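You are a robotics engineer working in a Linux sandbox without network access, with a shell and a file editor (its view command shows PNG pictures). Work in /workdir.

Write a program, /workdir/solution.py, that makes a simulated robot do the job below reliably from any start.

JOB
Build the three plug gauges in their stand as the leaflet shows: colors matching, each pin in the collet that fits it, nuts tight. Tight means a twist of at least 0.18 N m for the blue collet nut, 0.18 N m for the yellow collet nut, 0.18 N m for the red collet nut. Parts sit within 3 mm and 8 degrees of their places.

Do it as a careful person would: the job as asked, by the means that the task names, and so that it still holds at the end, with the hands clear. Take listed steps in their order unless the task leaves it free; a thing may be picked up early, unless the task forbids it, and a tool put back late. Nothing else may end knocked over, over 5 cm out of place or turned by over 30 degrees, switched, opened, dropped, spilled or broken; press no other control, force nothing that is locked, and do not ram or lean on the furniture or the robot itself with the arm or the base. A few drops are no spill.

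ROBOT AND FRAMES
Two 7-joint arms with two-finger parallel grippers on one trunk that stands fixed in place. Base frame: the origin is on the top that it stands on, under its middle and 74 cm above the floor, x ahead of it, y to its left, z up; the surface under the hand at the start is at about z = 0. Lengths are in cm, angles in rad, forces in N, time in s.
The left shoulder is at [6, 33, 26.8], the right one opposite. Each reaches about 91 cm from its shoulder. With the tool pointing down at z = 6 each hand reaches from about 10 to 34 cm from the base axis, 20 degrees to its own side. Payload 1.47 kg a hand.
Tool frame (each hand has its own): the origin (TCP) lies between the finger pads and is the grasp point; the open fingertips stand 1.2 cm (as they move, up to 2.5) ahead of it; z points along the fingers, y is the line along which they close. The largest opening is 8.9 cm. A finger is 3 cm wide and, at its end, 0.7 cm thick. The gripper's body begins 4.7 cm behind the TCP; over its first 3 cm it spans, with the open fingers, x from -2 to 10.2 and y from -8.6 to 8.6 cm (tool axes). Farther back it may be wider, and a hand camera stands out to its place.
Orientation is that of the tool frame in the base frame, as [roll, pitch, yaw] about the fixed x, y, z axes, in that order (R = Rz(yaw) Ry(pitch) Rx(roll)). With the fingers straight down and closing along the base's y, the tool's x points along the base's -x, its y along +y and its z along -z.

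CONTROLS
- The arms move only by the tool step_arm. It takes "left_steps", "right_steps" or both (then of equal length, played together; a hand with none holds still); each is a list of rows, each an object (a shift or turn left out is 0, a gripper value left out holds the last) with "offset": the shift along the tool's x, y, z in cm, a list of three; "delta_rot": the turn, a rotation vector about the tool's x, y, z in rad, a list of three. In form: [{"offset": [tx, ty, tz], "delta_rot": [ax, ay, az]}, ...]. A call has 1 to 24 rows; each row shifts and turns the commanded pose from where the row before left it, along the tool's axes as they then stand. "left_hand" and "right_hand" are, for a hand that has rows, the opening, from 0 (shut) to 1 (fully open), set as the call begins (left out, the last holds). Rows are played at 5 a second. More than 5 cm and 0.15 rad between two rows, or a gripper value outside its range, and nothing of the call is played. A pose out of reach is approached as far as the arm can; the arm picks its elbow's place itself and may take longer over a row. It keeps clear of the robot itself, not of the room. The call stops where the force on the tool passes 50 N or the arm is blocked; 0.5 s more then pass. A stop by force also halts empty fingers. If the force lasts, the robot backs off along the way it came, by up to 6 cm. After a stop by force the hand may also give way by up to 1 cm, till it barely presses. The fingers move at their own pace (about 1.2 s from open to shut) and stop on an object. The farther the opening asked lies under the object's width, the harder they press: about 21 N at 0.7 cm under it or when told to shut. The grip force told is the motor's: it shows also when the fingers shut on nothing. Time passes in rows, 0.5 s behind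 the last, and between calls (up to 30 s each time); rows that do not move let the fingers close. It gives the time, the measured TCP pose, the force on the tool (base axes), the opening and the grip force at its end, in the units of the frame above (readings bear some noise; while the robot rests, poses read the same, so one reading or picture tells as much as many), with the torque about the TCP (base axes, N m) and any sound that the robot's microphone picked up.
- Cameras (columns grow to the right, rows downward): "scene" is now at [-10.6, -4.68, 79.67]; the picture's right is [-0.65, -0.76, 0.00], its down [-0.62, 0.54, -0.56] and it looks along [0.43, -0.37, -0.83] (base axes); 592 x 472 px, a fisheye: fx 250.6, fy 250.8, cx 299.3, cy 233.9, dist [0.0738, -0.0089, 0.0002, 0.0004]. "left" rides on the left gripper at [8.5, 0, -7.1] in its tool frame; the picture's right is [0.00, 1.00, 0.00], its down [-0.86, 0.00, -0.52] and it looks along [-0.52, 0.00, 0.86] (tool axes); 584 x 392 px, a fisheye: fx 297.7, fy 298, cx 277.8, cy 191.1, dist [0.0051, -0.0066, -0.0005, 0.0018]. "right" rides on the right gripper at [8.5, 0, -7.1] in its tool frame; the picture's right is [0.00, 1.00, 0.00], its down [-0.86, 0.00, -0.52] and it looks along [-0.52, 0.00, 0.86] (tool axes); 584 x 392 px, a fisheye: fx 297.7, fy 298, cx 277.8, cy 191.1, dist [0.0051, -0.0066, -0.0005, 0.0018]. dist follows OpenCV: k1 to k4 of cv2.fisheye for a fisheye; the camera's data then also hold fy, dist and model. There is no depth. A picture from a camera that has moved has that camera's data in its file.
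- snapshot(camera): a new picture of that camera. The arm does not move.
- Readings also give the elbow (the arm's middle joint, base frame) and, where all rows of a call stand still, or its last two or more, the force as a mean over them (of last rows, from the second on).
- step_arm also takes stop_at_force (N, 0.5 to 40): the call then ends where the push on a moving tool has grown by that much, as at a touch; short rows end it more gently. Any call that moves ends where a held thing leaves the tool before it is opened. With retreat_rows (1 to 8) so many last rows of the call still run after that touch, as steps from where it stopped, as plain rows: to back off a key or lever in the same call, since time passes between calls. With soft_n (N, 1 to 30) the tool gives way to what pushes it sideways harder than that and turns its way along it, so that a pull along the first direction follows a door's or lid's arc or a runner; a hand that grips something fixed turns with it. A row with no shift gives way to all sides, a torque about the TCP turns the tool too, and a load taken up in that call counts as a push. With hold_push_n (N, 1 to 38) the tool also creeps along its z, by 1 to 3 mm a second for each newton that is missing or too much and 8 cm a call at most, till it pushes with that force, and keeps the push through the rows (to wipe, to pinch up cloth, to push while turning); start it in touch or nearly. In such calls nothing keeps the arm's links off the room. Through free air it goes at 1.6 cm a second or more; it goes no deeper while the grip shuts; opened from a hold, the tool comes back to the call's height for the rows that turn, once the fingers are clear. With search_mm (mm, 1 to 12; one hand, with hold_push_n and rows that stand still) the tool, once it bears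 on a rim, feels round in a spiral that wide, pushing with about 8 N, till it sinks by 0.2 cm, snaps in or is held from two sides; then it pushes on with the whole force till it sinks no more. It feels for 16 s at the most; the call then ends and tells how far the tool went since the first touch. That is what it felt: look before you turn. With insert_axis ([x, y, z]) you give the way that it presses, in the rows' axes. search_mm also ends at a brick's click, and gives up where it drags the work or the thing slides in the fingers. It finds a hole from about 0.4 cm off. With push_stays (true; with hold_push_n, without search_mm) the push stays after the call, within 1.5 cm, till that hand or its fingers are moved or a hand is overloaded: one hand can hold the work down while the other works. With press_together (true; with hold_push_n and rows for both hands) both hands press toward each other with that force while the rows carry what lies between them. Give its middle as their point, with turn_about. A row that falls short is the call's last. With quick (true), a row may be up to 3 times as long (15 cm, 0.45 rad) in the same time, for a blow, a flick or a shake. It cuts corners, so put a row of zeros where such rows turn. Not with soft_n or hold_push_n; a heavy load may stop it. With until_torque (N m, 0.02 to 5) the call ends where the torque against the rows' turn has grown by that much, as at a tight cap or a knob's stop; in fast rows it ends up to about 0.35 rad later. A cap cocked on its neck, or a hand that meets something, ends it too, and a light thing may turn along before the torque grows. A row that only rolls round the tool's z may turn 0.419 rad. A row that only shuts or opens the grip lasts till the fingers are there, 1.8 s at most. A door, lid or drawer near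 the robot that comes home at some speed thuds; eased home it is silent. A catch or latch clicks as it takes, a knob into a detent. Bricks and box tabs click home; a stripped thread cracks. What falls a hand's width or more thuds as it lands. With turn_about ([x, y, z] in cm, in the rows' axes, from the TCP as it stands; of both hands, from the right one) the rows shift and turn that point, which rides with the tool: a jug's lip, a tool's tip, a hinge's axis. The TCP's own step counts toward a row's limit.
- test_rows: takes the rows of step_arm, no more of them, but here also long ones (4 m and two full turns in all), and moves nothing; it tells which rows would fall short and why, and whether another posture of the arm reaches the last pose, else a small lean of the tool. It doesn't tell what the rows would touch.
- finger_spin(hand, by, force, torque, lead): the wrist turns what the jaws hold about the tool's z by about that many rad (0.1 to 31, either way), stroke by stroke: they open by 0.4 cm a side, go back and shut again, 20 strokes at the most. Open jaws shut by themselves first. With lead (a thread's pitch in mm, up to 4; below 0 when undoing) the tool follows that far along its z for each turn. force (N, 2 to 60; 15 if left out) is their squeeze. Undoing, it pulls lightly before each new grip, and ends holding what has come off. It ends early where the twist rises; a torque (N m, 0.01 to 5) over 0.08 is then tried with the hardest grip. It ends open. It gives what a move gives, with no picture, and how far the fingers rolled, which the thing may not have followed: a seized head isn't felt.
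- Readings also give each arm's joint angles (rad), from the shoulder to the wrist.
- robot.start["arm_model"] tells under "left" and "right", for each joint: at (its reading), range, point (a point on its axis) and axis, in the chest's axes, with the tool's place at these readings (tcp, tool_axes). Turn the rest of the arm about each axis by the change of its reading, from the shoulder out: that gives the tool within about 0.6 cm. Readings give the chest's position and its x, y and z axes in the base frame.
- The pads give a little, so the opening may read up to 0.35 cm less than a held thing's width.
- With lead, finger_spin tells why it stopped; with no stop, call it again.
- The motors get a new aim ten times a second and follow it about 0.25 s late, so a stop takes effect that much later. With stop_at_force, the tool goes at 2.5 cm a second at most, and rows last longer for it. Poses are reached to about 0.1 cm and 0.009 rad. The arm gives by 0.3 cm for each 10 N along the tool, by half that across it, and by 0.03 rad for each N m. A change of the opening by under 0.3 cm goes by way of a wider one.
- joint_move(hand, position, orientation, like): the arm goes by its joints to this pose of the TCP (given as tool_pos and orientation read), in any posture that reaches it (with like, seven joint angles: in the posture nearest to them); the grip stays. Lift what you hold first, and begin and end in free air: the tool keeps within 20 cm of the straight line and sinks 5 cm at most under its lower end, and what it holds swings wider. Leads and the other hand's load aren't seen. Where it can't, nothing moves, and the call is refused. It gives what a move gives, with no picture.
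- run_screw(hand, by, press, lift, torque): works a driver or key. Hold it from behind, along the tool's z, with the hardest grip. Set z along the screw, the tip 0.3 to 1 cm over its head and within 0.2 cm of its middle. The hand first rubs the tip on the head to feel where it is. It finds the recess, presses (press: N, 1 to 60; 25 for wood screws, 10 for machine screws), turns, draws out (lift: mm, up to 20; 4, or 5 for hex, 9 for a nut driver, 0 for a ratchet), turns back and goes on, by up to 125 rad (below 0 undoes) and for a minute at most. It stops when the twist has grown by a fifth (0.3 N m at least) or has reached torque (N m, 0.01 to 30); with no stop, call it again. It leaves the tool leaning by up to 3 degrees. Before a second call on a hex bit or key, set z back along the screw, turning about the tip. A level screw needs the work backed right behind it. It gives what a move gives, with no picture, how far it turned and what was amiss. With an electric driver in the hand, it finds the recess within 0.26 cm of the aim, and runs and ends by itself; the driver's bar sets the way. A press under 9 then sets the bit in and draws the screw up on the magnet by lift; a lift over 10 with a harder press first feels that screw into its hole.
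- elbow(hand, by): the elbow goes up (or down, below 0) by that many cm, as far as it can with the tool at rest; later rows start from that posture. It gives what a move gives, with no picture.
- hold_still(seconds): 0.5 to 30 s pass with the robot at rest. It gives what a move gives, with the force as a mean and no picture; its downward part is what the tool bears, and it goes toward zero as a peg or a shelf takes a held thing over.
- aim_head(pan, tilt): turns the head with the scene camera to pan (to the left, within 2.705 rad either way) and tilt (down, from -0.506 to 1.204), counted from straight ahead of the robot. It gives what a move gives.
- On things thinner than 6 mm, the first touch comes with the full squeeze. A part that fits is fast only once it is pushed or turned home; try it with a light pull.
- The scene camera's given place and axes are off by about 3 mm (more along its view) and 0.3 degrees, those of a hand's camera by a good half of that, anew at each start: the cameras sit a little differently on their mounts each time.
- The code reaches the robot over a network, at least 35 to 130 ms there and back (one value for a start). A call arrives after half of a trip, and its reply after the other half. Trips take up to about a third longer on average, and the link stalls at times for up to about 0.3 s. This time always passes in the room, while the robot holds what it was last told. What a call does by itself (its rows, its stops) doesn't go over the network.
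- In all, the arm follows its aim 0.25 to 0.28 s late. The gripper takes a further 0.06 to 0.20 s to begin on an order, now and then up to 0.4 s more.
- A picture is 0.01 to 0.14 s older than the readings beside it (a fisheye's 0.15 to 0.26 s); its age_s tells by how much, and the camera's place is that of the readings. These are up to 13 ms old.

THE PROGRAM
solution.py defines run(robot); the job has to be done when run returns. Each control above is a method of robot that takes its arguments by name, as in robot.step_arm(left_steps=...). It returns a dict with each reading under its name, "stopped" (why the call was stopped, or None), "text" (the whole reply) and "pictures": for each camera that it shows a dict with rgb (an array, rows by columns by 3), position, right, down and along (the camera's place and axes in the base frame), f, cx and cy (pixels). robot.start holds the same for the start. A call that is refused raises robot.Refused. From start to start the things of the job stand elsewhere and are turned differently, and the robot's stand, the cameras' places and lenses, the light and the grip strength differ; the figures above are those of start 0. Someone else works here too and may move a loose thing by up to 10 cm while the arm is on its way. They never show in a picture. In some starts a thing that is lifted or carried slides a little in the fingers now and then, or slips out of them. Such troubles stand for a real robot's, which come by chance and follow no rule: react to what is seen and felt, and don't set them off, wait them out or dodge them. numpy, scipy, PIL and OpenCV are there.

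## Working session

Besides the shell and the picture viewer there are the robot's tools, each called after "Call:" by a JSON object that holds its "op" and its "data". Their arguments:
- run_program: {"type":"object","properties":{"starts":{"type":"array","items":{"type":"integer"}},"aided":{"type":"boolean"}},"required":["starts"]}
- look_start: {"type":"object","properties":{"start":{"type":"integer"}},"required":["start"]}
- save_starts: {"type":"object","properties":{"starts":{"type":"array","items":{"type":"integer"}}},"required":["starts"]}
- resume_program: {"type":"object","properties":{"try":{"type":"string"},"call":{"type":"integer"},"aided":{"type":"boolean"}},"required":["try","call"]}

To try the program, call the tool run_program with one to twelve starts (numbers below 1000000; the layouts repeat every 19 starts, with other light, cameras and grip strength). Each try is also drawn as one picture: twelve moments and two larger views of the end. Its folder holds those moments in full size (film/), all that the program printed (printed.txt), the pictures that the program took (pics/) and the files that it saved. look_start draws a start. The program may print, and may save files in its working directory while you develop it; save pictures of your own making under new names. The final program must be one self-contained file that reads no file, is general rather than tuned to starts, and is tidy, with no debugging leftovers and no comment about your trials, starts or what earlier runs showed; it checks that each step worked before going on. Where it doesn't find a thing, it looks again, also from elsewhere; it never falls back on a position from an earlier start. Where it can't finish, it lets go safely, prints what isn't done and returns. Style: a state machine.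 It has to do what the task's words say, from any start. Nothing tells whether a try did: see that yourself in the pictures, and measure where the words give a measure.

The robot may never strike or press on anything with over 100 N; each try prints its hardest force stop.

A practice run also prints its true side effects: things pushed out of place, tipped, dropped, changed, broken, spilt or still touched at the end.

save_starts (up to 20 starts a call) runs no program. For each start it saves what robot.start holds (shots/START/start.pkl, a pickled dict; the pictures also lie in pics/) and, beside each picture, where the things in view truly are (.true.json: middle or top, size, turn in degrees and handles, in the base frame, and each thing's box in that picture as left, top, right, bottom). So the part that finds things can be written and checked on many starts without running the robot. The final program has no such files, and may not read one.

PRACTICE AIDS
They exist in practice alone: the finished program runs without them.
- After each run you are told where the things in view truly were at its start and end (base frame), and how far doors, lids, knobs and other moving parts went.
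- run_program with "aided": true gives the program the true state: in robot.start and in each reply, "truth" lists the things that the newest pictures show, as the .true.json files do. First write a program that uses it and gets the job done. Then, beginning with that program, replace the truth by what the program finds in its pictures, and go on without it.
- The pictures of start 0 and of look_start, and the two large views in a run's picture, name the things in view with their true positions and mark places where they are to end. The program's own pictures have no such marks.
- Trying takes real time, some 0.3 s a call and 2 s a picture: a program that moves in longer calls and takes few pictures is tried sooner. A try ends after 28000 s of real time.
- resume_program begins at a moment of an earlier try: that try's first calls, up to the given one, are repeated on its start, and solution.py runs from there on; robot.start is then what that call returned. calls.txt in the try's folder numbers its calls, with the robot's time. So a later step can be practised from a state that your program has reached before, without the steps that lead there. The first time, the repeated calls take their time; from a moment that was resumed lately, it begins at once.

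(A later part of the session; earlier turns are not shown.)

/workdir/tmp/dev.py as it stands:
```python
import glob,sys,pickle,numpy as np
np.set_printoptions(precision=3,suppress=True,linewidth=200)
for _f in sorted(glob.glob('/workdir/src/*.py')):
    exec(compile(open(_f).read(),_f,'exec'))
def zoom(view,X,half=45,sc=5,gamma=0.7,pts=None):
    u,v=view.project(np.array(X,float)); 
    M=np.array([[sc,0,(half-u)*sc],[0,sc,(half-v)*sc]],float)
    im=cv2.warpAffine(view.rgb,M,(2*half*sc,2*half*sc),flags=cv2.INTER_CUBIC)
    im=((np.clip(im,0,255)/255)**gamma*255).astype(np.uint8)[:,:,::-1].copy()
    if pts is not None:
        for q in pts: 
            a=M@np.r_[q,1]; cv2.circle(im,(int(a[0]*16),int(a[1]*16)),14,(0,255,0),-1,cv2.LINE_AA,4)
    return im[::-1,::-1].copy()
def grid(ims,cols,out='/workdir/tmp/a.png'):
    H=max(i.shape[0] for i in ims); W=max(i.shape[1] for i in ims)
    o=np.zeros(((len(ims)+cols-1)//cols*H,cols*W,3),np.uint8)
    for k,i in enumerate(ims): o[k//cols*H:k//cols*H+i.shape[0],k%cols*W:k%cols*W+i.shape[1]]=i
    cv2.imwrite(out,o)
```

```bash
cd /workdir && cat src/25_things.py src/30_arm.py src/35_sight.py
```

```text
# ----------------------------------------------------------------------------
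# The things of the job (cm). A part's frame is at its foot, z along its axis.
# ----------------------------------------------------------------------------

def surface(solids, spacing):
    return np.vstack([solid.surface(spacing) for solid in solids])


class Part:
    """A part of one gauge: its shape, how it is held, where it goes, and where it is."""

    def __init__(self, colour, name, solids, marks, width, hold, mouth, seat, painted=None, sides=0):
        self.colour, self.name, self.width, self.sides = colour, name, width, sides
        self.shape = Shape(solids, marks, spacing=0.12)
        self.coarse = Shape(solids, spacing=0.3)
        self.paint = Shape(painted or solids, spacing=0.3)
        self.height = max(solid.corners[:, 2].max() for solid in solids)
        self.points = surface(solids, 0.5)
        self.hold = hold    # the fingertips' height over the foot
        self.mouth = mouth  # the foot's height over the table where it starts to go in
        self.seat = seat    # and where it is home
        self.pose = None    # as long as it hasn't been found
        self.seated = self.held = False
        self.troubles = 0

    def __str__(self):
        return f"{self.colour} {self.name}"


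def gauge_parts(colour):
    """The parts of one gauge, in the order in which they go in."""
    bore, grip = BORES[colour], column(2.38, 0.1, 5.85, 6)
    return [Part(colour, "handle", [grip, column(2.28, 5.85, 8.05), column(2.28, 8.05, 8.2, top_width=2.08)],
                 [ring(1.62, 8.13)], width=2.38, hold=3.7, mouth=3.8, seat=1.2,
                 painted=[grip, column(2.28, 5.85, 6.7)], sides=6),
            Part(colour, "collet", [column(1.57, 0.08, 2.05), column(2.06, 2.05, 2.87)],
                 [ring(bore + 0.04, 2.81)], width=2.07, hold=2.17, mouth=9.4, seat=7.38),
            Part(colour, "pin", [column(bore, 0.05, PIN_LENGTH)], [], width=bore, hold=4.4, mouth=10.25, seat=7.2),
            Part(colour, "nut", [column(3.14, 0.04, 1.87), column(3.04, 1.87, 2.22, top_width=2.82)],
                 [ring(bore + 0.3, 2.19)], width=3.08, hold=0.37, mouth=13.6, seat=8.85)]


PIN_LENGTH = 6.35
SOCKETS = (8.0, 0.0, -8.0)  # along the stand's y; its x points away from the labels
PLATE = box(-4.2, 3.0, -13.2, 13.2, 0.0, 1.2)
STAND = Shape([column(4.0, 1.2, 3.8, 6, at=(0, y)) for y in SOCKETS],
              [rectangle(-3.9, -2.7, y + y0, y + y1, 1.22) for y in SOCKETS for y0, y1 in ((-2.7, 0.9), (0.95, 2.8))],
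              plain=[PLATE], spacing=0.3)
SWATCH = np.array([-3.3, 1.9, 1.22])  # the colour on a label, from its socket

HOLES = (-4.5, 0.0, 4.5)  # along the pin block's x
HOLE_FLOOR = 0.5
BLOCK = box(-7.2, 7.2, -2.5, 2.5, 0.0, 2.6)
LEAFLET = Solid(rectangle(-9.7, 9.7, -21, 21, 0.0), rectangle(-0.3, 0.3, -21, 21, 26.5))
HEAD_POST = [column(10.4, 0, 4.6), column(7.5, 4.6, 9), box(-12, 7.5, -2.7, 2.7, 9, 11.1),
             Solid(ring(4.6, 11, at=(-1.5, 0)), ring(4.6, 60, at=(-12.5, 0)))]
ARM_BASE = [column(12.8, 0, 2), column(10, 2, 17), column(13, 17, 33)]


def block_shape(holes):
    """The pin block with pins in it; holes tells the hole of each pin by its colour."""
    pins = [column(BORES[colour], 2.6, HOLE_FLOOR + PIN_LENGTH, at=(x, 0)) for colour, x in holes.items()]
    return Shape(pins, [BLOCK.corners[4:]], plain=[BLOCK], spacing=0.2)


# ----------------------------------------------------------------------------
# The arms
# ----------------------------------------------------------------------------

class Trouble(Exception):
    """A step did not work; the state machine decides how to go on."""


class Link:
    """The robot's controls, with the newest readings kept."""

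    def __init__(self, robot):
        self.robot, self.readings = robot, robot.start

    def __call__(self, control, **arguments):
        try:
            reply = getattr(self.robot, control)(**arguments)
        except self.robot.Refused as refusal:
            raise Trouble(f"{control} was refused: {refusal}") from None
        if "left_tool_pos" in reply:
            self.readings = reply
        return reply


def hand_boxes(opening):
    """The room that the gripper takes in its tool frame, as rows of x0, x1, y0, y1, z0, z1."""
    half = opening / 2
    tip = -2.99 + np.sqrt(5.5 ** 2 - (half - 0.9) ** 2)
    finger = [(1.5, 0.0, 0.8, tip - 1.2, tip), (1.5, 0.0, 1.4, tip - 3.2, tip - 1.2),
              (1.7, 0.0, 2.8, tip - 4.4, tip - 3.2), (1.9, 0.0, 4.2, tip - 7.6, tip - 4.4)]
    boxes = [[-x, x, *sorted((side * (half + y0), side * (half + y1))), z0, z1]
             for side in (-1, 1) for x, y0, y1, z0, z1 in finger]
    span = max(half + 4.2, 5.6)
    return np.array(boxes + [[-2.0, 2.0, -span, span, -11.0, -4.7], [0.0, 10.2, -4.6, 4.6, -11.0, -4.7],
                             [-4.0, 4.0, -5.2, 5.2, -19.0, -7.7], [-6.0, 6.0, -6.0, 6.0, -30.0, -19.0]])


class Arm:
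    """One arm with its gripper and its camera."""

    def __init__(self, link, name):
        self.link, self.name = link, name
        model = link.robot.start["arm_model"][name]
        self.base = np.array(model["point"][0][:2], float)
        self.side = np.sign(self.base[1])
        self.wrist_sense = -np.sign(np.dot(model["axis"][6], model["tool_axes"][2]))
        self.mount = self.pose.inverse() @ View(link.robot.start["pictures"][name]).pose

    def reading(self, what):
        return self.link.readings[f"{self.name}_{what}"]

    @property
    def pose(self):
        axes = Rotation.from_euler("xyz", self.reading("orientation")).as_matrix()
        return Pose(self.reading("tool_pos"), axes)

    @property
    def opening(self):
        return float(self.reading("opening"))

    def polar(self, point):
        """Distance and bearing of a point from this arm's base."""
        x, y = point[:2] - self.base
        return np.hypot(x, y), np.arctan2(y, x)

    def swivel(self, pose):
        """The hand's turn on the wrist: 0 and 2 pi, the camera toward the base, are its ends."""
        return (pose.yaw - self.polar(pose.p)[1]) % (2 * np.pi)

    def strain(self, pose):
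        """How awkward a pose is for the arm: 0 is easy, inf out of the question."""
        reach = np.linalg.norm(pose.apply([0, 0, -WRIST]) - [*self.base, SHOULDER])
        twist = abs(self.swivel(pose) - np.pi)
        if not 16 < reach < 73 or twist > 2.7:
            return np.inf
        return max(25 - reach, 0) / 3 + max(reach - 58, 0) / 5 + max(twist - 2.2, 0) * 3

    def stance(self, radius, outward, z, swivel, lean=0.0):
        """A tool pose given about the base, mirrored for the two arms."""
        bearing = self.side * outward
        x, y = self.base + radius * np.array([np.cos(bearing), np.sin(bearing)])
        return tool_down(x, y, z, bearing + self.side * swivel, lean)

    def sweep(self, start, goal, nearest):
        """Poses from start to goal that pass in front of the base and stay within the wrist's range."""
        (r0, a0), (r1, a1) = self.polar(start.p), self.polar(goal.p)
        wrist = np.pi + self.wrist_sense * self.reading("joint angles")[6]
        s0, s1 = wrist + wrap(self.swivel(start) - wrist), self.swivel(goal)
        lean0, lean1 = turn(z=-start.yaw) @ start.R, turn(z=-goal.yaw) @ goal.R
        span = np.clip(abs(a1 - a0), 1e-3, 3.0)
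        count = int(np.clip(max(span / 0.2, abs(s1 - s0) / 0.6, np.linalg.norm(goal.p - start.p) / 8), 1, 12))
        poses = []
        for share in np.arange(1, count) / count:
            radius = np.sin(span) / (np.sin(span * (1 - share)) / r0 + np.sin(span * share) / r1)
            radius, bearing = max(radius, nearest), a0 + (a1 - a0) * share
            x, y = self.base + radius * np.array([np.cos(bearing), np.sin(bearing)])
            lean = lean0 @ turn(*rotvec(lean0.T @ lean1) * share)
            poses.append(Pose([x, y, start.p[2] + (goal.p[2] - start.p[2]) * share],
                              turn(z=bearing + s0 + (s1 - s0) * share) @ lean))
        return poses + [goal]

    def rows(self, goals, stride, twist=0.14):
        rows, start = [], self.pose
        for goal in goals:
            shift, spin = goal.p - start.p, rotvec(start.R.T @ goal.R)
            count = int(max(1, np.ceil(np.linalg.norm(shift) / stride), np.ceil(np.linalg.norm(spin) / twist)))
            for k in range(count):
                offset = (start.R @ turn(*spin * k / count)).T @ shift / count
                rows.append({"offset": offset.tolist(), "delta_rot": (spin / count).tolist()})
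            start = goal
        return rows

    def reaches(self, goals):
        reply = self.link("test_rows", **{f"{self.name}_steps": self.rows(goals, 400, 4)})
        return "every row is in reach" in reply["text"]

    def play(self, rows, opening=None, **options):
        """Plays rows; returns why they were stopped, if they were."""
        if opening is not None:
            options[f"{self.name}_hand"] = float(np.clip(opening / MAX_OPENING, 0, 1))
        for first in range(0, len(rows), 24):
            stopped = self.link("step_arm", **{f"{self.name}_steps": rows[first:first + 24]}, **options)["stopped"]
            if stopped:
                return stopped
        return None

    def move(self, goals, stride=4.0, rest=0, **options):
        stopped = self.play(self.rows(goals, stride) + [STILL] * rest, **options)
        miss = self.pose.inverse() @ goals[-1]
        if stopped or np.linalg.norm(miss.p) > 1.5 or np.linalg.norm(rotvec(miss.R)) > 0.08:
            raise Trouble(f"the {self.name} arm did not get there ({stopped or 'out of reach'})")

    def settle(self, goal, tolerance=0.07, **options):
        """Corrects in small steps till the tool stands at goal."""
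        for _ in range(5):
            miss = goal.p - self.pose.p
            if (np.linalg.norm(miss * [1, 1, 0.4]) < tolerance
                    and np.linalg.norm(rotvec(goal.R @ self.pose.R.T)) < 0.012):
                break
            self.move([goal], stride=0.6, rest=1, **options)

    def shift(self, offset, stride=1.0, **options):
        """A straight move along the base's axes; returns why it was stopped, if it was."""
        return self.play(self.rows([self.pose.shifted(*offset)], stride), **options)

    def grip(self, opening):
        self.play([STILL] * 3, opening=opening)
        for _ in range(4):
            before = self.opening
            self.play([STILL])
            if abs(self.opening - before) < 0.06:
                break

    def look(self):
        """A picture from the resting hand, with its fingers marked as hiding things."""
        self.play([STILL] * 2)
        picture = self.link("snapshot", camera=self.name)["pictures"][self.name]
        view = View(picture, self.pose @ self.mount)
        view.tool = self.pose
        fingers = hand_boxes(self.opening)[:9] + [-0.1, 0.1, -0.03, 0.03, -0.1, 0.1]
        view.blockers = [(view.tool, [box(*limits) for limits in fingers])]
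        return view


# ----------------------------------------------------------------------------
# Reading pictures: colours against the table top, footprints and parts
# ----------------------------------------------------------------------------

def lattice(x0, x1, y0, y1, step):
    x, y = np.meshgrid(np.arange(x0, x1 + 1e-6, step), np.arange(y0, y1 + 1e-6, step), indexing="ij")
    return np.stack([x, y, np.zeros_like(x)], axis=-1)


CELL = 0.4
CELLS = lattice(-16, 76, -88, 88, CELL)


class Sight:
    """What a picture shows pixel by pixel: each gauge colour, and what is not bare table."""

    def __init__(self, view):
        self.view = view
        smooth = cv2.GaussianBlur(view.rgb, (0, 0), 0.6)
        pixels = view.project(lattice(0, 50, -55, 55, 1.5).reshape(-1, 3))
        pixels = pixels[view.inside(pixels)]
        if len(pixels) < 50:
            pixels = view.centre + lattice(-150, 150, -150, 50, 10)[..., :2].reshape(-1, 2)
        sample = view.sample(smooth, pixels) + 1
        sample = sample[sample[:, 1] >= 0.6 * np.percentile(sample[:, 1], 75)]
        table = np.median(sample[:, 1]) * np.median(sample / sample[:, 1:2], axis=0)
        level = np.log(smooth / table.astype(np.float32) + 0.06)
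        red, blue, light = level[..., 0] - level[..., 1], level[..., 2] - level[..., 1], level[..., 1]
        strange = np.maximum.reduce([blue - red / 2, np.abs(red) / 2, -blue / 4]) + np.maximum(-light - 0.6, 0)
        self.strange = ndimage.grey_closing(np.clip((strange - 0.01) / 0.05, 0, 1), 3)
        shares = {"red": np.minimum(red, 0.6 + 2 * blue) / 0.6, "yellow": np.minimum(-blue, 0.8 - red) / 0.5,
                  "blue": np.minimum(blue - red - 0.15, 2 * blue - 0.2) / 0.45}
        self.colour = {name: np.clip(2 * share - 0.5, 0, 1) for name, share in shares.items()}
        covered = np.maximum.reduce([light < -1.3, *self.colour.values()])
        self.open = {name: np.clip(1 - covered + share, 0, 1) for name, share in self.colour.items()}

    def at(self, image, points, outside=0.0):
        """The values of one of these images at points in space."""
        pixels = self.view.project(points)
        return np.where(self.view.inside(pixels), self.view.sample(image, pixels), outside)

    def blobs(self, colour):
        """The middles of the patches of a colour."""
        _, _, stats, middles = cv2.connectedComponentsWithStats((self.colour[colour] > 0.5).astype(np.uint8))
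        return middles[1:][stats[1:, cv2.CC_STAT_AREA] >= 14]

    def strike(self, colour, solids, pose):
        """Takes a thing that is accounted for out of the picture of its colour."""
        mask = np.zeros(self.strange.shape, np.uint8)
        for solid in solids:
            corners = pose.apply(solid.corners)
            if self.view.pose.local(corners)[:, 2].min() > 1:
                cv2.fillConvexPoly(mask, cv2.convexHull(np.round(self.view.project(corners)).astype(np.int32)), 1)
        free = 1 - cv2.dilate(mask, np.ones((5, 5), np.uint8))
        self.colour[colour] *= free
        self.open[colour] *= free

    def match(self, part, pose, reach):
        """Slides a part over the table: how well it fits at best (to 1), how much of it is in sight, and where."""
        view, eye = self.view, pose.local(self.view.pose.p)
        shifts = lattice(-reach, reach, -reach, reach, max(reach / 8, 0.1)).reshape(-1, 1, 3)
        middle = pose.apply([0, 0, part.height / 2])
        moves = view.project(middle + shifts) - view.project(middle)
        shares = []
        for shape, margin in ((part.paint, -0.3), (part.coarse, 0.35)):
            points, outward, _ = shape.edges(eye)
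            pixels = view.project(pose.apply(points + margin * outward)) + moves
            inside = view.inside(pixels)
            seen = np.mean(inside * view.sample(self.open[part.colour], pixels), axis=1)
            shares.append((np.mean(inside * view.sample(self.colour[part.colour], pixels), axis=1), seen))
        (within, seen), (beyond, seen_beyond) = shares
        score = within / np.maximum(seen, 0.75) - beyond / np.maximum(seen_beyond, 0.75)
        best = np.argmax(score - 0.02 * np.linalg.norm(shifts[:, 0], axis=1))
        return score[best], seen[best], pose.shifted(*shifts[best, 0])


def chart(sights, z):
    """A map at a height: 0 where some picture shows bare table through it, 1 where none does, 0.5 if unseen."""
    least = np.min([sight.at(sight.strange, CELLS + [0, 0, z], np.inf) for sight in sights], axis=0)
    return np.where(np.isinf(least), 0.5, least).astype(np.float32)


def find_rectangles(cells, solid, yaws, count=1):
    """Where the foot of a solid stands out best in a map: scores and poses."""
    low, high = solid.corners.min(axis=0), solid.corners.max(axis=0)
    half = np.ceil((np.linalg.norm(solid.corners[:, :2], axis=1).max() + 1.5) / CELL) * CELL
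    window = lattice(-half, half, -half, half, CELL)
    scores = []
    for yaw in yaws:
        local = upright(0, 0, 0, yaw).local(window)
        beyond = np.maximum(low - local, local - high)[..., :2].max(axis=-1)
        inner = np.clip(0.5 - beyond / CELL, 0, 1)
        rim = np.clip(0.5 - (beyond - 1.2) / CELL, 0, 1) - inner
        scores.append(cv2.filter2D(cells, -1, (inner / inner.sum() - rim / rim.sum()).astype(np.float32)))
    score, turns, found = np.max(scores, axis=0), np.argmax(scores, axis=0), []
    for _ in range(count):
        cell = np.unravel_index(score.argmax(), score.shape)
        found.append((score[cell], upright(*CELLS[cell], yaws[turns[cell]])))
        score[np.linalg.norm(CELLS - CELLS[cell], axis=-1) < half / 2] = 0
    return found


def fit_on_table(views, shape, pose, spread=(0.5, 0.5, 0.05), reaches=(6, 4, 3, 2)):
    """Slides and turns a shape till it fits the pictures: its pose and the fit."""
    def moved(x):
        return pose.nudged([x[0], x[1], 0, 0, 0, x[2]])

    fit = Fit(lambda x: [(view, view.pose, shape, moved(x)) for view in views], spread, reaches)
    return moved(fit.x), fit
```

```bash
cd /workdir && cat src/40_bench.py src/50_plan.py
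```

```text
# ----------------------------------------------------------------------------
# What is known of the table and the things on it
# ----------------------------------------------------------------------------

class Bench:
    """The places of all things, kept up to date from pictures."""

    def __init__(self, bases):
        self.parts = [part for step in zip(*map(gauge_parts, BORES)) for part in step]
        self.robot = [(Pose(), HEAD_POST)] + [(upright(*base), ARM_BASE) for base in bases]
        self.stand = self.block = self.leaflet = self.top = None
        self.sockets = {}  # colour: y on the stand
        self.holes = {}    # colour of a pin that is in the block: x of its hole
        self.clutter = np.zeros((0, 3))
        self.surfaces = {}

    def socket(self, colour, z=0.0):
        return self.stand @ Pose([0, self.sockets[colour], z])

    def gauge(self, colour):
        """The parts of one gauge, in the order in which they go in."""
        return [part for part in self.parts if part.colour == colour]

    def furniture(self):
        """All that isn't a part, as poses with solids."""
        things = [(self.stand, STAND.body), (self.block, [BLOCK]), (self.leaflet, [LEAFLET])]
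        return self.robot + [(pose, solids) for pose, solids in things if pose is not None]

    def taken(self, points, margin):
        """Which places on the table lie under or beside the furniture."""
        return np.any([solid.distance(pose.local(points * [1, 1, 0] + [0, 0, 0.1])) < margin
                       for pose, solids in self.furniture() for solid in solids[-1:] + solids[:1]], axis=0)

    def on_top(self, point):
        cell = np.round((point[:2] - CELLS[0, 0, :2]) / CELL).astype(int)
        return bool(np.all((cell >= 0) & (cell < self.top.shape)) and self.top[tuple(cell)])

    def obstacles(self, without=()):
        """Points on everything that a hand could hit."""
        clouds = [self.clutter]
        for pose, solids in self.furniture():
            for solid in solids:
                if solid not in self.surfaces:
                    self.surfaces[solid] = solid.surface(0.6 if solid.corners[:, 2].max() < 12 else 1.2)
                clouds.append(pose.apply(self.surfaces[solid]))
        clouds += [part.pose.apply(part.points) for part in self.parts
                   if part.pose is not None and not part.held and part not in without]
        return np.vstack(clouds)

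    # ---- from the pictures of a survey

    def map_table(self, sights):
        """Finds the table top and all that stands on it; returns the parts that the pictures show."""
        ground = chart(sights, 0.0)
        patches, count = ndimage.label(ndimage.binary_opening(ground < 0.3, np.ones((7, 7))))
        if not count:
            return []
        bare = patches == 1 + np.argmax(np.bincount(patches.ravel())[1:])
        hull = cv2.convexHull(cv2.findNonZero(bare.astype(np.uint8)))
        self.top = cv2.fillConvexPoly(np.zeros(bare.shape, np.uint8), hull, 1) > 0
        facing = np.radians(np.arange(-44, 45, 2))
        if self.stand is None:
            self.find_stand(sights, facing)
        score, pose = find_rectangles(np.where(self.top, ground, np.float32(0.5)), LEAFLET, facing)[0]
        self.leaflet = pose if score > 0.33 else self.leaflet
        shown = [] if not self.find_block(sights) else [self.gauge(colour)[2] for colour in self.holes]
        shown += self.find_parts(sights, 1.0)
        self.find_clutter(sights, ground)
        return shown

    def find_stand(self, sights, yaws):
        score, pose = find_rectangles(chart(sights, 1.2) * self.top, PLATE, yaws)[0]
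        if score < 0.6:
            return
        pose, _ = fit_on_table([sight.view for sight in sights], STAND, pose)
        swatches = {y: pose.apply(SWATCH + [0, y, 0] + lattice(-0.3, 0.3, -0.6, 0.6, 0.3)) for y in SOCKETS}
        shown = {(colour, y): max(sight.at(sight.colour[colour], swatch).mean() for sight in sights)
                 for colour in BORES for y, swatch in swatches.items()}
        order = max(itertools.permutations(SOCKETS), key=lambda order: sum(shown[pair] for pair in zip(BORES, order)))
        if sorted(shown[pair] for pair in zip(BORES, order))[1] > 0.3:
            self.stand, self.sockets = pose, dict(zip(BORES, order))

    def find_clutter(self, sights, ground):
        """Whatever else stands on the table, as the points through which no picture shows the top."""
        known = self.taken(CELLS, 3.0) | (CELLS[..., 0] < 8) | ~ndimage.binary_erosion(self.top, iterations=5)
        for part in self.parts:
            if part.pose is not None:
                known |= np.linalg.norm(CELLS - part.pose.p * [1, 1, 0], axis=-1) < 3.5
        feet = ndimage.binary_opening((ground > 0.55) & ~known, np.ones((5, 5)))
        near = ndimage.binary_dilation(feet, iterations=14) & self.top
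        self.clutter = np.zeros((0, 3))
        for z in (1.0, 3.5, 6.0, 9.0):
            filled = ndimage.binary_dilation(ndimage.binary_opening((chart(sights, z) > 0.5) & near), iterations=3)
            self.clutter = np.vstack([self.clutter, CELLS[::3, ::3][filled[::3, ::3]] + [0, 0, z + 1]])

    # ---- from any pictures

    def find_block(self, sights):
        """Finds the pin block again, and which pin is in which hole; tells whether it is in sight."""
        views = [sight.view for sight in sights]
        guesses = [] if self.block is None else [self.block]
        if not guesses or self.fit_block(views, self.block, self.holes)[0] < 0.6:
            cells = np.where(self.top, chart(sights, 2.6), np.float32(0))
            found = find_rectangles(cells, BLOCK, np.radians(np.arange(-180, 0, 4)), 3)
            guesses += [pose for score, pose in found if score > 0.5]
        if not guesses:
            return False
        support, pose = max((self.fit_block(views, guess, {}) for guess in guesses), key=lambda fit: fit[0])
        if support < 0.45:
            return False
        if self.block is None:
            self.holes = dict(zip(BORES, HOLES))
        elif np.cos(pose.yaw - self.block.yaw) < 0:
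            pose = pose @ upright(0, 0, 0, np.pi)
        orders = [dict(zip(self.holes, order)) for order in itertools.permutations(self.holes.values())]
        fits = [self.fit_block(views, pose, holes, (2, 2)) for holes in orders]
        best = int(np.argmax([fit[0] for fit in fits]))
        self.block, self.holes = fits[best][1], orders[best]
        for colour, x in self.holes.items():
            self.gauge(colour)[2].pose = self.block @ Pose([x, 0, HOLE_FLOOR])
        return True

    @staticmethod
    def fit_block(views, pose, holes, reaches=(9, 6, 4, 2, 2)):
        """The best fit of the block in any one of the views: its support and the pose."""
        fits = [fit_on_table([view], block_shape(holes), pose, reaches=reaches) for view in views
                if view.inside(view.project(pose.apply([0, 0, 2.6])))]
        return max(((fit.support * min(fit.seen / 0.8, 1), pose) for pose, fit in fits),
                   key=lambda fit: fit[0], default=(0.0, pose))

    def find_parts(self, sights, reach):
        """Confirms or finds anew the loose coloured parts; returns those that the pictures show."""
        shown = []

        def accept(part, pose, places):
            part.pose = pose
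            shown.append(part)
            for sight, place in zip(sights, places):
                sight.strike(part.colour, part.shape.solids, place)

        for colour in BORES:
            loose = []
            for part in self.gauge(colour):
                if part.seated or part.held:
                    accept(part, part.pose, [part.pose] * len(sights))
                elif part.name != "pin":
                    evidence, *found = (0,) if part.pose is None else self.rate(sights, part, part.pose, reach)
                    if evidence > 0.15:
                        accept(part, *found)
                    else:
                        loose.append(part)
            while loose:
                rated = [(part, *self.rate(sights, part, pose, 1.6)) for part in loose
                         for pose in self.guesses(sights, part)]
                part, evidence, *found = max(rated, key=lambda item: item[1], default=(None, 0))
                if evidence < 0.25:
                    break
                accept(part, *found)
                loose.remove(part)
        return shown

    def guesses(self, sights, part):
        """Places on the table where a patch of its colour could be this part."""
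        places = []
        for sight in sights:
            for place in sight.view.on_level(sight.blobs(part.colour), part.height / 2) * [1, 1, 0]:
                if (self.on_top(place) and not self.taken(place, 0.0)
                        and all(np.linalg.norm(place - other) > 0.8 for other in places)):
                    places.append(place)
        return [Pose(place) for place in places]

    def rate(self, sights, part, pose, reach):
        """The evidence for a part about there, its pose from all the pictures, and that in each."""
        scores, seen, places = zip(*[sight.match(part, pose, reach) for sight in sights])
        evidence = np.where(np.array(seen) > 0.55, np.maximum(np.array(scores) - 0.45, -0.12), 0.0)
        if evidence.max() <= 0:
            return evidence.sum(), pose, places
        weights = np.maximum(evidence, 0) / [np.sum((sight.view.pose.p - pose.p) ** 2) for sight in sights]
        pose = Pose(np.average([place.p for place in places], axis=0, weights=weights), pose.R)
        places = [place if good else pose for place, good in zip(places, evidence > 0)]
        return (0.0 if self.taken(pose.p, 0.4) else evidence.sum()), pose, places


# ----------------------------------------------------------------------------
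# Planning: how to hold a part, with which arm, and along which way
# ----------------------------------------------------------------------------

def clearance(points, poses, boxes):
    """The least gap from boxes that ride on the poses to the points, up to ROOMY; 0 if they meet the table."""
    low, high = boxes[:, 0::2], boxes[:, 1::2]
    least = ROOMY
    for pose in poses:
        if pose.p[2] + np.minimum(low * pose.R[2], high * pose.R[2]).sum(axis=1).min() < 0.1:
            return 0.0
        local = pose.local(points)
        local = local[np.all((local > low.min(axis=0) - least) & (local < high.max(axis=0) + least), axis=1), None]
        gaps = np.maximum(np.maximum(low - local, local - high), 0)
        least = np.sqrt(np.sum(gaps * gaps, axis=2).min(initial=least ** 2))
        if least == 0:
            break
    return least


def densely(path):
    """The poses of a path with others close together between them."""
    for start, goal in zip(path, path[1:]):
        step = np.r_[goal.p - start.p, rotvec(goal.R @ start.R.T)]
        for share in spaced(np.linalg.norm(step[:3]) + 10 * np.linalg.norm(step[3:]), 2.0):
            yield start.nudged(step * share)


def grip_on(part, lean):
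    """The tool's pose in the frame of a standing part that it holds."""
    slant = abs(np.sin(lean))
    return tool_down(0, 0, max(part.hold + 0.5 * slant, 0.35 + 1.5 * slant), 0, lean) @ Pose([0, 0, -TIP])


def stances(arm, frame, hold, part, obstacles):
    """The ways to stand over a frame with a part held so, the best first: cost and yaw in the frame."""
    nearby = obstacles[np.linalg.norm(obstacles[:, :2] - frame.p[:2], axis=1) < 30]
    found = []
    for yaw in np.linspace(0, 2 * np.pi, part.sides or 24, endpoint=False):
        tool = frame @ upright(0, 0, 0, yaw) @ hold
        strain = arm.strain(tool) + arm.strain(tool.shifted(z=10)) / 2
        if np.isfinite(strain):
            gap = clearance(nearby, densely([tool, tool.shifted(z=14)]), hand_boxes(part.width + SLACK))
            if gap > 0.25:
                found.append((strain + 2 / gap - 2 / ROOMY + 0.3 * abs(np.sin(tool.yaw)), yaw))
    return sorted(found)


def route(arm, goal, boxes, obstacles, then=()):
    """A free way to goal that the arm can follow, and on through the poses `then`; None if there is none."""
    start = arm.pose
    for margin in (1.8, 0.4):
        for height, nearest in ((0, 22), (19, 22), (24, 22), (29, 22), (36, 22), (24, 30), (36, 30)):
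            first, last = (pose.at_height(max(pose.p[2], height)) for pose in (start, goal))
            path = [first] + arm.sweep(first, last, nearest)
            if (margin <= clearance(obstacles, densely(path), boxes) < (np.inf if margin > 1 else 1.8)
                    and arm.reaches(path + [goal, *then])):
                return path + [goal]
    return None
```

```bash
cd /workdir && cat src/60_job.py tmp/hook.py tmp/rl.py
```

```text
# ----------------------------------------------------------------------------
# The job, as a state machine: each state returns the next one
# ----------------------------------------------------------------------------

class Job:
    def __init__(self, robot):
        self.link = Link(robot)
        self.arms = [Arm(self.link, name) for name in ("left", "right")]
        self.bench = Bench([arm.base for arm in self.arms])
        self.calibrated = False
        self.tight = set()
        self.troubles = 0
        self.arm = None     # the arm at work
        self.part = None    # the part that it works on
        self.hold = None    # the tool's pose in that part's frame
        self.target = None  # the part's frame where it is to go

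    def run(self):
        state = self.survey
        while state:
            try:
                state = state()
            except Trouble as trouble:
                print(f"{state.__name__}{f' ({self.part})' if self.part else ''}: {trouble}")
                self.troubles += 1
                state = self.recover if self.troubles < 25 else None
        self.report()

    # ---- moving and looking

    def boxes(self, opening):
        """The room that the working hand takes with what it holds."""
        boxes = hand_boxes(opening)
        if self.part and self.part.held:
            points = self.hold.local(self.part.points)
            boxes = np.vstack([boxes, np.column_stack([points.min(axis=0), points.max(axis=0)]).ravel()])
        return boxes

    def travel(self, arm, goal, opening=None, then=()):
        """Goes to goal if there is a free way, and tells whether there was."""
        path = route(arm, goal, self.boxes(max(arm.opening, opening or 0)), self.bench.obstacles(), then)
        if path:
            arm.move(path, opening=opening)
        return bool(path)

    def park(self, arm):
        rest = arm.stance(27, 0.4, 36, 1.1, 0.45)
        if np.linalg.norm(arm.pose.p - rest.p) < 3:
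            return
        if self.bench.stand is None or not self.travel(arm, rest):
            high = arm.pose.at_height(max(arm.pose.p[2], 34))
            arm.move([high] + arm.sweep(high, rest, 22))

    def use(self, arm):
        """Makes room for an arm to work."""
        for other in self.arms:
            if other is not arm:
                self.park(other)
        self.arm = arm

    def look(self, at=()):
        """A picture from the working hand that knows which parts may hide the given ones."""
        view = self.arm.look()
        if self.part and self.part.held:
            self.part.pose = view.tool @ self.hold.inverse()
        return view

    def screened(self, view, shown):
        """The view with the stand and all parts but those shown marked as hiding things."""
        view = copy.copy(view)
        view.blockers = view.blockers + [(part.pose, part.shape.solids) for part in self.bench.parts
                                         if part.pose is not None and part not in shown]
        if shown:
            view.blockers.append((self.bench.stand, STAND.body))
        return view

    # ---- states

    def survey(self):
        """Looks over the whole table, from more places as long as something is missing."""
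        bench = self.bench
        self.part = None
        for arm in sorted(self.arms, key=lambda arm: -arm.side * arm.pose.p[1]):
            self.park(arm)
        self.link("aim_head", pan=0, tilt=1.2)
        self.link("hold_still", seconds=0.5)
        views = [View(self.link("snapshot", camera="scene")["pictures"]["scene"])]
        views += [arm.look() for arm in self.arms]
        for stance in ((31, -0.8, 36, 0.8, 0.4), (42, -0.45, 36, 1.6, 0.4), (26, -1.25, 36, 1.0, 0.45),
                       (27, 1.2, 36, 1.2, 0.45)):
            for arm in self.arms:
                goal = arm.stance(*stance)
                path = arm.sweep(arm.pose, goal, 22)
                if arm.reaches(path):
                    arm.move(path, opening=MAX_OPENING)
                    views.append(arm.look())
                    self.park(arm)
            shown = bench.map_table([Sight(view) for view in views])
            if bench.stand is not None and all(part in shown for part in bench.parts):
                break
        if bench.stand is None:
            print("The stand is not to be seen.")
            return None
        return self.choose if self.calibrated else self.calibrate

    def calibrate(self):
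        """Finds how each hand's camera sits on its mount, from pictures of the stand from all sides."""
        bench = self.bench
        for arm in sorted(self.arms, key=lambda arm: -arm.polar(bench.stand.p)[0]):
            self.use(arm)
            bearing, views = arm.polar(bench.stand.p)[1], []
            for swivel, z in ((0.9, 20), (2.3, 14), (3.9, 20), (5.3, 14)):
                if self.travel(arm, tool_down(*bench.stand.p[:2], z, bearing + arm.side * swivel)):
                    views.append(self.screened(arm.look(), []))
            if len(views) < 2:
                continue

            def arrange(x):
                stand = bench.stand.nudged([x[0], x[1], 0, 0, 0, x[2]])
                return [(view, view.tool @ arm.mount.nudged(x[3:]), STAND, stand) for view in views]

            fit = Fit(arrange, [1, 1, 0.05] + [0.2] * 3 + [0.004] * 3, (8, 6, 5, 4, 3, 2, 2))
            if fit.support < 0.6:
                raise Trouble("the stand does not fit its pictures")
            bench.stand, arm.mount = arrange(fit.x)[0][3], arm.mount.nudged(fit.x[3:])
        self.calibrated = True
        return self.choose

    def choose(self):
        """Takes up the next step of the leaflet that is still to do."""
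        for part in self.bench.parts:
            gauge = self.bench.gauge(part.colour)
            if part.troubles < 6 and all(earlier.seated for earlier in gauge[:gauge.index(part)]):
                self.part = part
                if not part.seated:
                    return self.approach
                if part.name == "nut" and part not in self.tight:
                    return self.tighten
        self.part = None
        return self.finish

    def plan(self):
        """Picks the arm, the grip and the two stances for the part, and goes to hover over it."""
        bench, part = self.bench, self.part
        seat = bench.socket(part.colour, part.seat)
        around_part = bench.obstacles(without=[part])
        around_seat = bench.obstacles(without=[other for other in bench.gauge(part.colour) if other.seated] + [part])
        options = []
        for lean in (0.0, -0.25, 0.25, -0.5, 0.5):
            if any(option[0] < 8 * abs(lean) - 1 for option in options):
                break
            hold = grip_on(part, lean)
            for arm in self.arms:
                picks = stances(arm, part.pose, hold, part, around_part)
                places = picks and stances(arm, seat, hold, part, around_seat)
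                for cost, yaw in picks[:5] if places else ():
                    pick = part.pose @ upright(0, 0, 0, yaw) @ hold
                    cost += places[0][0] + 8 * abs(lean) + (0.05 * abs(wrap(pick.yaw - arm.pose.yaw))
                                                            if arm is self.arm else 0.5)
                    options.append((cost, arm, hold, pick, [yaw for _, yaw in places[:4]]))
        boxes = hand_boxes(part.width + SLACK)
        for _, arm, hold, pick, yaws in sorted(options, key=lambda option: option[0]):
            self.use(arm)
            for target in (seat @ upright(0, 0, 0, yaw) for yaw in yaws):
                if route(arm, target.at_height(part.mouth + 4) @ hold, boxes, around_seat, [target @ hold]):
                    if self.travel(arm, pick.shifted(z=12), part.width + SLACK, [pick]):
                        self.hold, self.target = hold, target
                        return pick
                    break
        raise Trouble("no arm can take it to its place")

    def locate(self):
        """Looks at the part from the working hand; it, or anything else, may have been moved."""
        bench, part = self.bench, self.part
        view = self.arm.look()
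        sight = Sight(view)
        shown = bench.find_parts([sight], 1.0)
        if part.name == "pin":
            if not bench.find_block([sight]):
                raise Trouble("the pin block is not where it was")
            return
        if part not in shown:
            raise Trouble("it is not where it was")
        view = self.screened(view, [part])
        fits = [fit_on_table([view], part.shape, part.pose @ upright(0, 0, 0, yaw), (0.3, 0.3, 0.15), (reach, 3, 2, 2))
                for yaw in ((0.0, -0.35, 0.35) if part.sides else (0.0,)) for reach in (2, 5)]
        pose, fit = max(fits, key=lambda item: item[1].support)
        if fit.support < 0.5:
            raise Trouble("it does not look as it should")
        part.pose = pose if part.sides else Pose(pose.p, part.pose.R)

    def approach(self):
        """Comes down over the part with a look from high and one from low, and starts anew if it has moved."""
        part = self.part
        if part.pose is None:
            raise Trouble("it has not been found")
        for _ in range(6):
            pick = self.plan()
            planned, grip = part.pose, part.pose.inverse() @ pick
            for height in (part.height - part.hold + 2.0, None):
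                self.locate()
                change = planned.inverse() @ part.pose
                if np.linalg.norm(change.p) > 0.8 or abs(change.yaw) > 0.15:
                    break
                if height is None:
                    self.pick = part.pose @ grip
                    return self.grasp
                self.arm.move([(part.pose @ grip).shifted(z=height)], stride=2.5)
        raise Trouble("it does not stay in one place")

    def grasp(self):
        arm, part = self.arm, self.part
        arm.settle(self.pick.shifted(z=part.height - part.hold + 0.7), 0.12)
        arm.move([self.pick], stride=0.5, stop_at_force=6)
        arm.settle(self.pick)
        arm.grip(0.0)
        if abs(arm.opening - part.width) > 0.13:
            raise Trouble(f"the fingers shut on {arm.opening:.2f} cm")
        part.held = True
        if part.name == "pin":
            del self.bench.holes[part.colour]
        offset = arm.pose.local(part.pose.p) - self.hold.inverse().p
        self.hold = self.hold @ Pose(-offset * [1, 0, 1])
        arm.move([self.pick.shifted(z=2.6)], stride=0.5)
        arm.move([self.pick.shifted(z=6)], stride=2.0)
        return self.carry

    def check_hold(self):
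        if self.arm.opening < self.part.width - 0.4:
            self.part.held = False
            raise Trouble("it has slipped out of the fingers")

    def measure_hold(self, view):
        """Sees how the part sits between the fingers."""
        self.check_hold()
        view, pads = self.screened(view, [self.part]), Pose([0, 0, TIP - 0.5])
        inside = pads.inverse() @ self.hold.inverse()

        def held(x):
            return pads.nudged([x[0], x[1], x[2], 0, x[3], 0]) @ inside

        def arrange(x):
            return [(view, view.pose, self.part.shape, view.tool @ held(x))]

        fit = Fit(arrange, [0.1, 0.05, 0.1, 0.02], (3, 2, 2))
        if fit.support < 0.7:
            down = -view.tool.R[2]
            slid = best_fit(arrange, [0.15, 0.05, 1.0, 0.08],
                            [[*down * slide, 0] for slide in np.arange(0.2, self.part.height - self.part.hold, 0.3)])
            fit = slid if slid.support > fit.support + 0.1 else fit
        if fit.support < 0.3:
            raise Trouble("it does not sit in the fingers as it should")
        self.hold = held(fit.x).inverse()
        self.part.pose = view.tool @ held(fit.x)

    def tool_at(self, z):
        """The tool's pose that puts the held part's foot at this height over its target."""
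        return self.target.at_height(z) @ self.hold

    def foot(self):
        return (self.arm.pose @ self.hold.inverse()).p[2]

    def carry(self):
        part = self.part
        self.measure_hold(self.look())
        if not self.travel(self.arm, self.tool_at(part.mouth + 4), then=[self.tool_at(part.seat)]):
            raise Trouble("there is no way to its place")
        self.check_hold()
        self.arm.move([self.tool_at(part.mouth + 1.5)], stride=1.0)
        return self.insert

    def aim(self, view):
        """Sets the target on what the part goes into, as the hand sees that."""
        below = [part for part in self.bench.gauge(self.part.colour) if part.seated]
        shapes = [(self.screened(view, [part]), part.shape, part.pose) for part in below]
        shapes.append((self.screened(view, []), STAND, self.bench.stand))
        fit = Fit(lambda x: [(view, view.pose, shape, pose.shifted(*x)) for view, shape, pose in shapes],
                  [0.1, 0.1], (4, 3, 2))
        if fit.support < 0.4:
            raise Trouble("its place does not look as it should")
        self.target = Pose(self.bench.socket(self.part.colour).shifted(*fit.x).p, self.target.R)

    def insert(self):
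        arm, part = self.arm, self.part
        arm.settle(self.tool_at(part.mouth + 1.5), 0.15)
        view = self.look()
        self.measure_hold(view)
        self.aim(view)
        arm.settle(self.tool_at(part.mouth + 0.4), 0.05)
        down = arm.pose.R.T @ [0.0, 0.0, -1.0]
        for _ in range(3):
            arm.shift([0, 0, part.seat - 0.4 - self.foot()], stride=0.25, stop_at_force=4)
            if self.foot() < part.seat + 0.25:
                break
            arm.play([STILL] * 3, hold_push_n=6, search_mm=3, insert_axis=down.tolist())
        arm.play([STILL] * 4, hold_push_n=7, insert_axis=down.tolist())
        self.check_hold()
        if self.foot() > part.seat + 0.3:
            raise Trouble(f"it stays {self.foot() - part.seat:.1f} cm too high")
        return self.release

    def release(self):
        arm, part = self.arm, self.part
        arm.grip(part.width + SLACK)
        part.held, part.pose = False, self.target.at_height(part.seat)
        arm.move([arm.pose.shifted(z=part.height - part.hold + 0.5)], stride=1.0)
        arm.move([arm.pose.shifted(z=3)], stride=2.0)
        part.seated = self.sits(part, arm.look())
        if not part.seated:
            raise Trouble("it is not seen in its place")
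        return self.choose

    def sits(self, part, view):
        view = self.screened(view, [part])
        fit = Fit(lambda x: [(view, view.pose, part.shape, part.pose.shifted(*x))], [0.05, 0.05, 0.2], (5, 3, 2))
        return fit.support > 0.4 and np.abs(fit.x).max() < 0.25

    def tighten(self):
        bench, part = self.bench, self.part
        obstacles = bench.obstacles(without=bench.gauge(part.colour))
        boxes, options = hand_boxes(part.width + SLACK), []
        for arm in self.arms:
            for yaw in np.linspace(0, 2 * np.pi, 24, endpoint=False):
                stroke = [upright(*part.pose.p, yaw - back) @ grip_on(part, 0) for back in (0.0, 1.05, 2.1)]
                gap = clearance(obstacles, densely(stroke), boxes)
                cost = max(map(arm.strain, stroke)) + 2 / (gap + 1e-3) + (
                    0.1 * abs(wrap(yaw - arm.pose.yaw)) if arm is self.arm else 1.0)
                if cost < 12:
                    options.append((cost, arm, stroke))
        for _, arm, stroke in sorted(options, key=lambda option: option[0])[:12]:
            self.use(arm)
            if self.travel(arm, stroke[0].shifted(z=5), part.width + SLACK, stroke):
                break
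        else:
            raise Trouble("no arm can turn it")
        arm.settle(stroke[0].shifted(z=2.5), 0.12)
        arm.move([stroke[0]], stride=0.5, stop_at_force=6)
        arm.settle(stroke[0])
        turned = 0.0
        while turned < 32:
            reply = self.link("finger_spin", hand=arm.name, by=4 * np.pi, force=15, torque=TWIST, lead=10 * PITCH)
            turned += reply["fingers rolled"]
            if reply["stopped"]:
                break
        arm.move([arm.pose.shifted(z=2.5)], stride=1.0, opening=part.width + SLACK)
        arm.move([arm.pose.shifted(z=4)], stride=2.0)
        part.pose = part.pose.at_height(NUT_HOME)
        if "torque asked" not in (reply["stopped"] or "") or not self.sits(part, arm.look()):
            raise Trouble("it has not come tight")
        self.tight.add(part)
        return self.choose

    def recover(self):
        """Lets go of whatever is held, gets clear and looks everything over."""
        arm, part = self.arm, self.part
        if part:
            part.troubles += 1
        if part and part.held:
            arm.shift([0, 0, -self.foot()], stride=0.5, stop_at_force=4)
        if arm:
            arm.grip(max(arm.opening, part.width if part else 0) + SLACK)
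            if part:
                part.held = False
            arm.shift([0, 0, 6], stride=1.0)
        return self.survey

    def finish(self):
        for arm in self.arms:
            self.park(arm)

    def report(self):
        undone = [f"{part} is not in its place" for part in self.bench.parts if not part.seated]
        undone += [f"{part} is not tight" for part in self.bench.parts if part.name == "nut" and part not in self.tight]
        print("Not done: " + "; ".join(undone) if undone else "All three gauges are built and their nuts are tight.")


def run(robot):
    Job(robot).run()


# ---- DEV HOOK
import sys as _sys, pickle as _pickle, traceback as _tb, builtins as _bi
np.set_printoptions(precision=2,suppress=True,linewidth=200)
_LOG=[]; _CALLS=[]; _J=[None]; _TRUTH={}
def _log(*a): _LOG.append(f"[{len(_CALLS)}] "+' '.join(str(x) for x in a))
def print(*a):
    _log('PRINT',*a); _bi.print(f"[{len(_CALLS)}]",*a)
def _tname(p): return {'blue':'thin','yellow':'medium','red':'thick'}[p.colour]+' gauge pin' if p.name=='pin' else {'handle':'%s gauge handle','collet':'%s collet','nut':'%s collet nut'}[p.name]%p.colour
_lc=Link.__call__
def _call(self,control,**k):
    try: r=_lc(self,control,**k)
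    except Trouble as t:
        _CALLS.append((control,k,str(t))); raise
    _CALLS.append((control,k,dict(r,pictures={n:{a:b for a,b in p.items() if a!='rgb'} for n,p in (r.get('pictures') or {}).items()})))
    j=_J[0]
    if r.get('sound') or 'thud' in r['text'] or 'heard' in r['text']: _log('   SOUND',[l for l in r['text'].split('\n') if 'thud' in l or 'sound' in l or 'heard' in l])
    if control=='snapshot':
        T={t['name']:t for t in r.get('truth') or []}
        for n,t in T.items():
            o=_TRUTH.get(n)
            if o and np.linalg.norm(np.subtract(o['centre'],t['centre']))>.25 and not (j.part and n==_tname(j.part) and j.part.held): _log('   MOVED',n,o['centre'],t['centre'],t['yaw'],t['tilt'])
            _TRUTH[n]=t
        if j.part and _tname(j.part) in T:
            t=T[_tname(j.part)]; s=''
            if j.part.held:
                P=j.arm.pose@j.hold.inverse(); s=f"heldoff {j.arm.pose.R.T@(np.array(t['centre'])-P.apply([0,0,j.part.height/2+.03]))}"
            _log('   true',t['centre'],t['yaw'],'tilt',t['tilt'],s)
    elif control!='test_rows' and j and j.arm:
        n=j.arm.name; o={a:b for a,b in k.items() if not a.endswith('_steps') and a!='insert_axis'}
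        extra={a:b for a,b in r.items() if not a.startswith(('left','right','chest','head','text','truth','pictures','stopped','t'))}
        if o or r['stopped'] or extra: _log('  ',control,o,r.get(n+'_tool_pos'),'F',r.get(n+'_ft_force'),'o',r.get(n+'_opening'),r.get(n+'_finger_force'),(r['stopped'] or '')[:150],extra or '')
    elif control=='test_rows' and 'every row is in reach' not in r['text']: _log('   test',r['text'][:130])
    return r
Link.__call__=_call
_fi=Fit.__init__
def _fit(self,*a,**k):
    _fi(self,*a,**k); f=_sys._getframe(1)
    while f.f_code.co_name in('fit_on_table','<listcomp>','<genexpr>'): f=f.f_back
    if f.f_code.co_name not in('fit_block','find_stand','best_fit'): _log('   fit',f.f_code.co_name,self.x,f'sup {self.support:.2f} seen {self.seen:.2f}')
Fit.__init__=_fit
_bf=best_fit
def best_fit(*a,**k):
    f=_bf(*a,**k); _log('   best',_sys._getframe(1).f_code.co_name,f.x,f'sup {f.support:.2f}'); return f
def _state(name):
    f=getattr(Job,name)
    def g(self,*a,**k):
        _J[0]=self
        if name not in('locate','plan'): _log(name.upper(),self.part or '',self.arm.name if self.arm else '',f"t={self.link.readings['t']}")
        r=f(self,*a,**k)
        if name=='locate': _log('   located',self.part.pose.p,f'{np.degrees(self.part.pose.yaw):.0f}',self.bench.holes if self.part.name=='pin' else '')
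        if name=='plan': _log('   plan',self.arm.name,r.p,f'yaw {r.yaw:.2f} lean {np.arcsin(r.R[2,0]):.2f} place yaw {(self.target@self.hold).yaw:.2f}')
        return r
    g.__name__=name; setattr(Job,name,g)
for _n in 'survey calibrate approach locate plan grasp carry insert release tighten recover finish set_down inspect'.split():
    if hasattr(Job,_n): _state(_n)
def run(robot):
    try: Job(robot).run()
    except Exception: print(_tb.format_exc()[-900:])
    finally:
        open('log.txt','w').write('\n'.join(_LOG)+'\n')
        _pickle.dump((dict(robot.start,pictures={n:{a:b for a,b in p.items() if a!='rgb'} for n,p in robot.start['pictures'].items()}),_CALLS),open('calls.pkl','wb'))
exec(open('/workdir/tmp/dev.py').read())
import os
def rundir(r): return sorted(glob.glob(f'/workdir/runs/*{r}' if '_' in r else f'/workdir/runs/*_start{r}'))[-1]
def bgr(a): return np.clip(a,0,255).astype(np.uint8)[:,:,::-1].copy()
class Run:
    def __init__(s,r):
        s.dir=rundir(r); s.start,s.calls=pickle.load(open(s.dir+'/calls.pkl','rb'))
        files=sorted((f for f in glob.glob(s.dir+'/pics/*.png') if not os.path.basename(f).startswith('000')),key=lambda f:int(os.path.basename(f).split('_')[0]))
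        s.files=dict(zip([i+1 for i,c in enumerate(s.calls) if c[0]=='snapshot'],files))
        for n,p in s.start['pictures'].items(): p['rgb']=cv2.imread(f'{s.dir}/pics/000_{n}.png')[:,:,::-1]
    def reply(s,i):
        c,k,r=s.calls[i-1]
        if c=='snapshot': r=dict(r,pictures={k['camera']:dict(r['pictures'][k['camera']],rgb=cv2.imread(s.files[i])[:,:,::-1])})
        return r
class End(BaseException): pass
class Fake:
    class Refused(Exception): pass
    def __init__(s,run,until=10**9): s.run,s.start,s.i,s.until=run,run.start,0,until
    def __getattr__(s,name):
        def f(**k):
            if s.i>=min(s.until,len(s.run.calls)): raise End('until')
            s.i+=1
            if s.run.calls[s.i-1][0]!=name: raise End(f'diverged at {s.i}: {name} vs {s.run.calls[s.i-1][0]}')
            r=s.run.reply(s.i)
            if isinstance(r,str): raise s.Refused(r)
            return r
        return f
def replay(r,until):
    job=Job(Fake(Run(r),until))
    try: job.run()
    except End as e: print('END',e)
    return job
if __name__=='__main__':
    R=Run(sys.argv[1]); sc=float(os.environ.get('SC',1)); ims=[]
    for a in sys.argv[2:]:
        im=cv2.imread(R.files[int(a)]); im=((im/255)**.8*255).astype(np.uint8); im=cv2.resize(im,None,fx=sc,fy=sc,interpolation=cv2.INTER_CUBIC); cv2.putText(im,a,(5,20),0,.7,(0,255,0),2); ims.append(im)
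    grid(ims,min(len(ims),int(3/sc+.3)))
```

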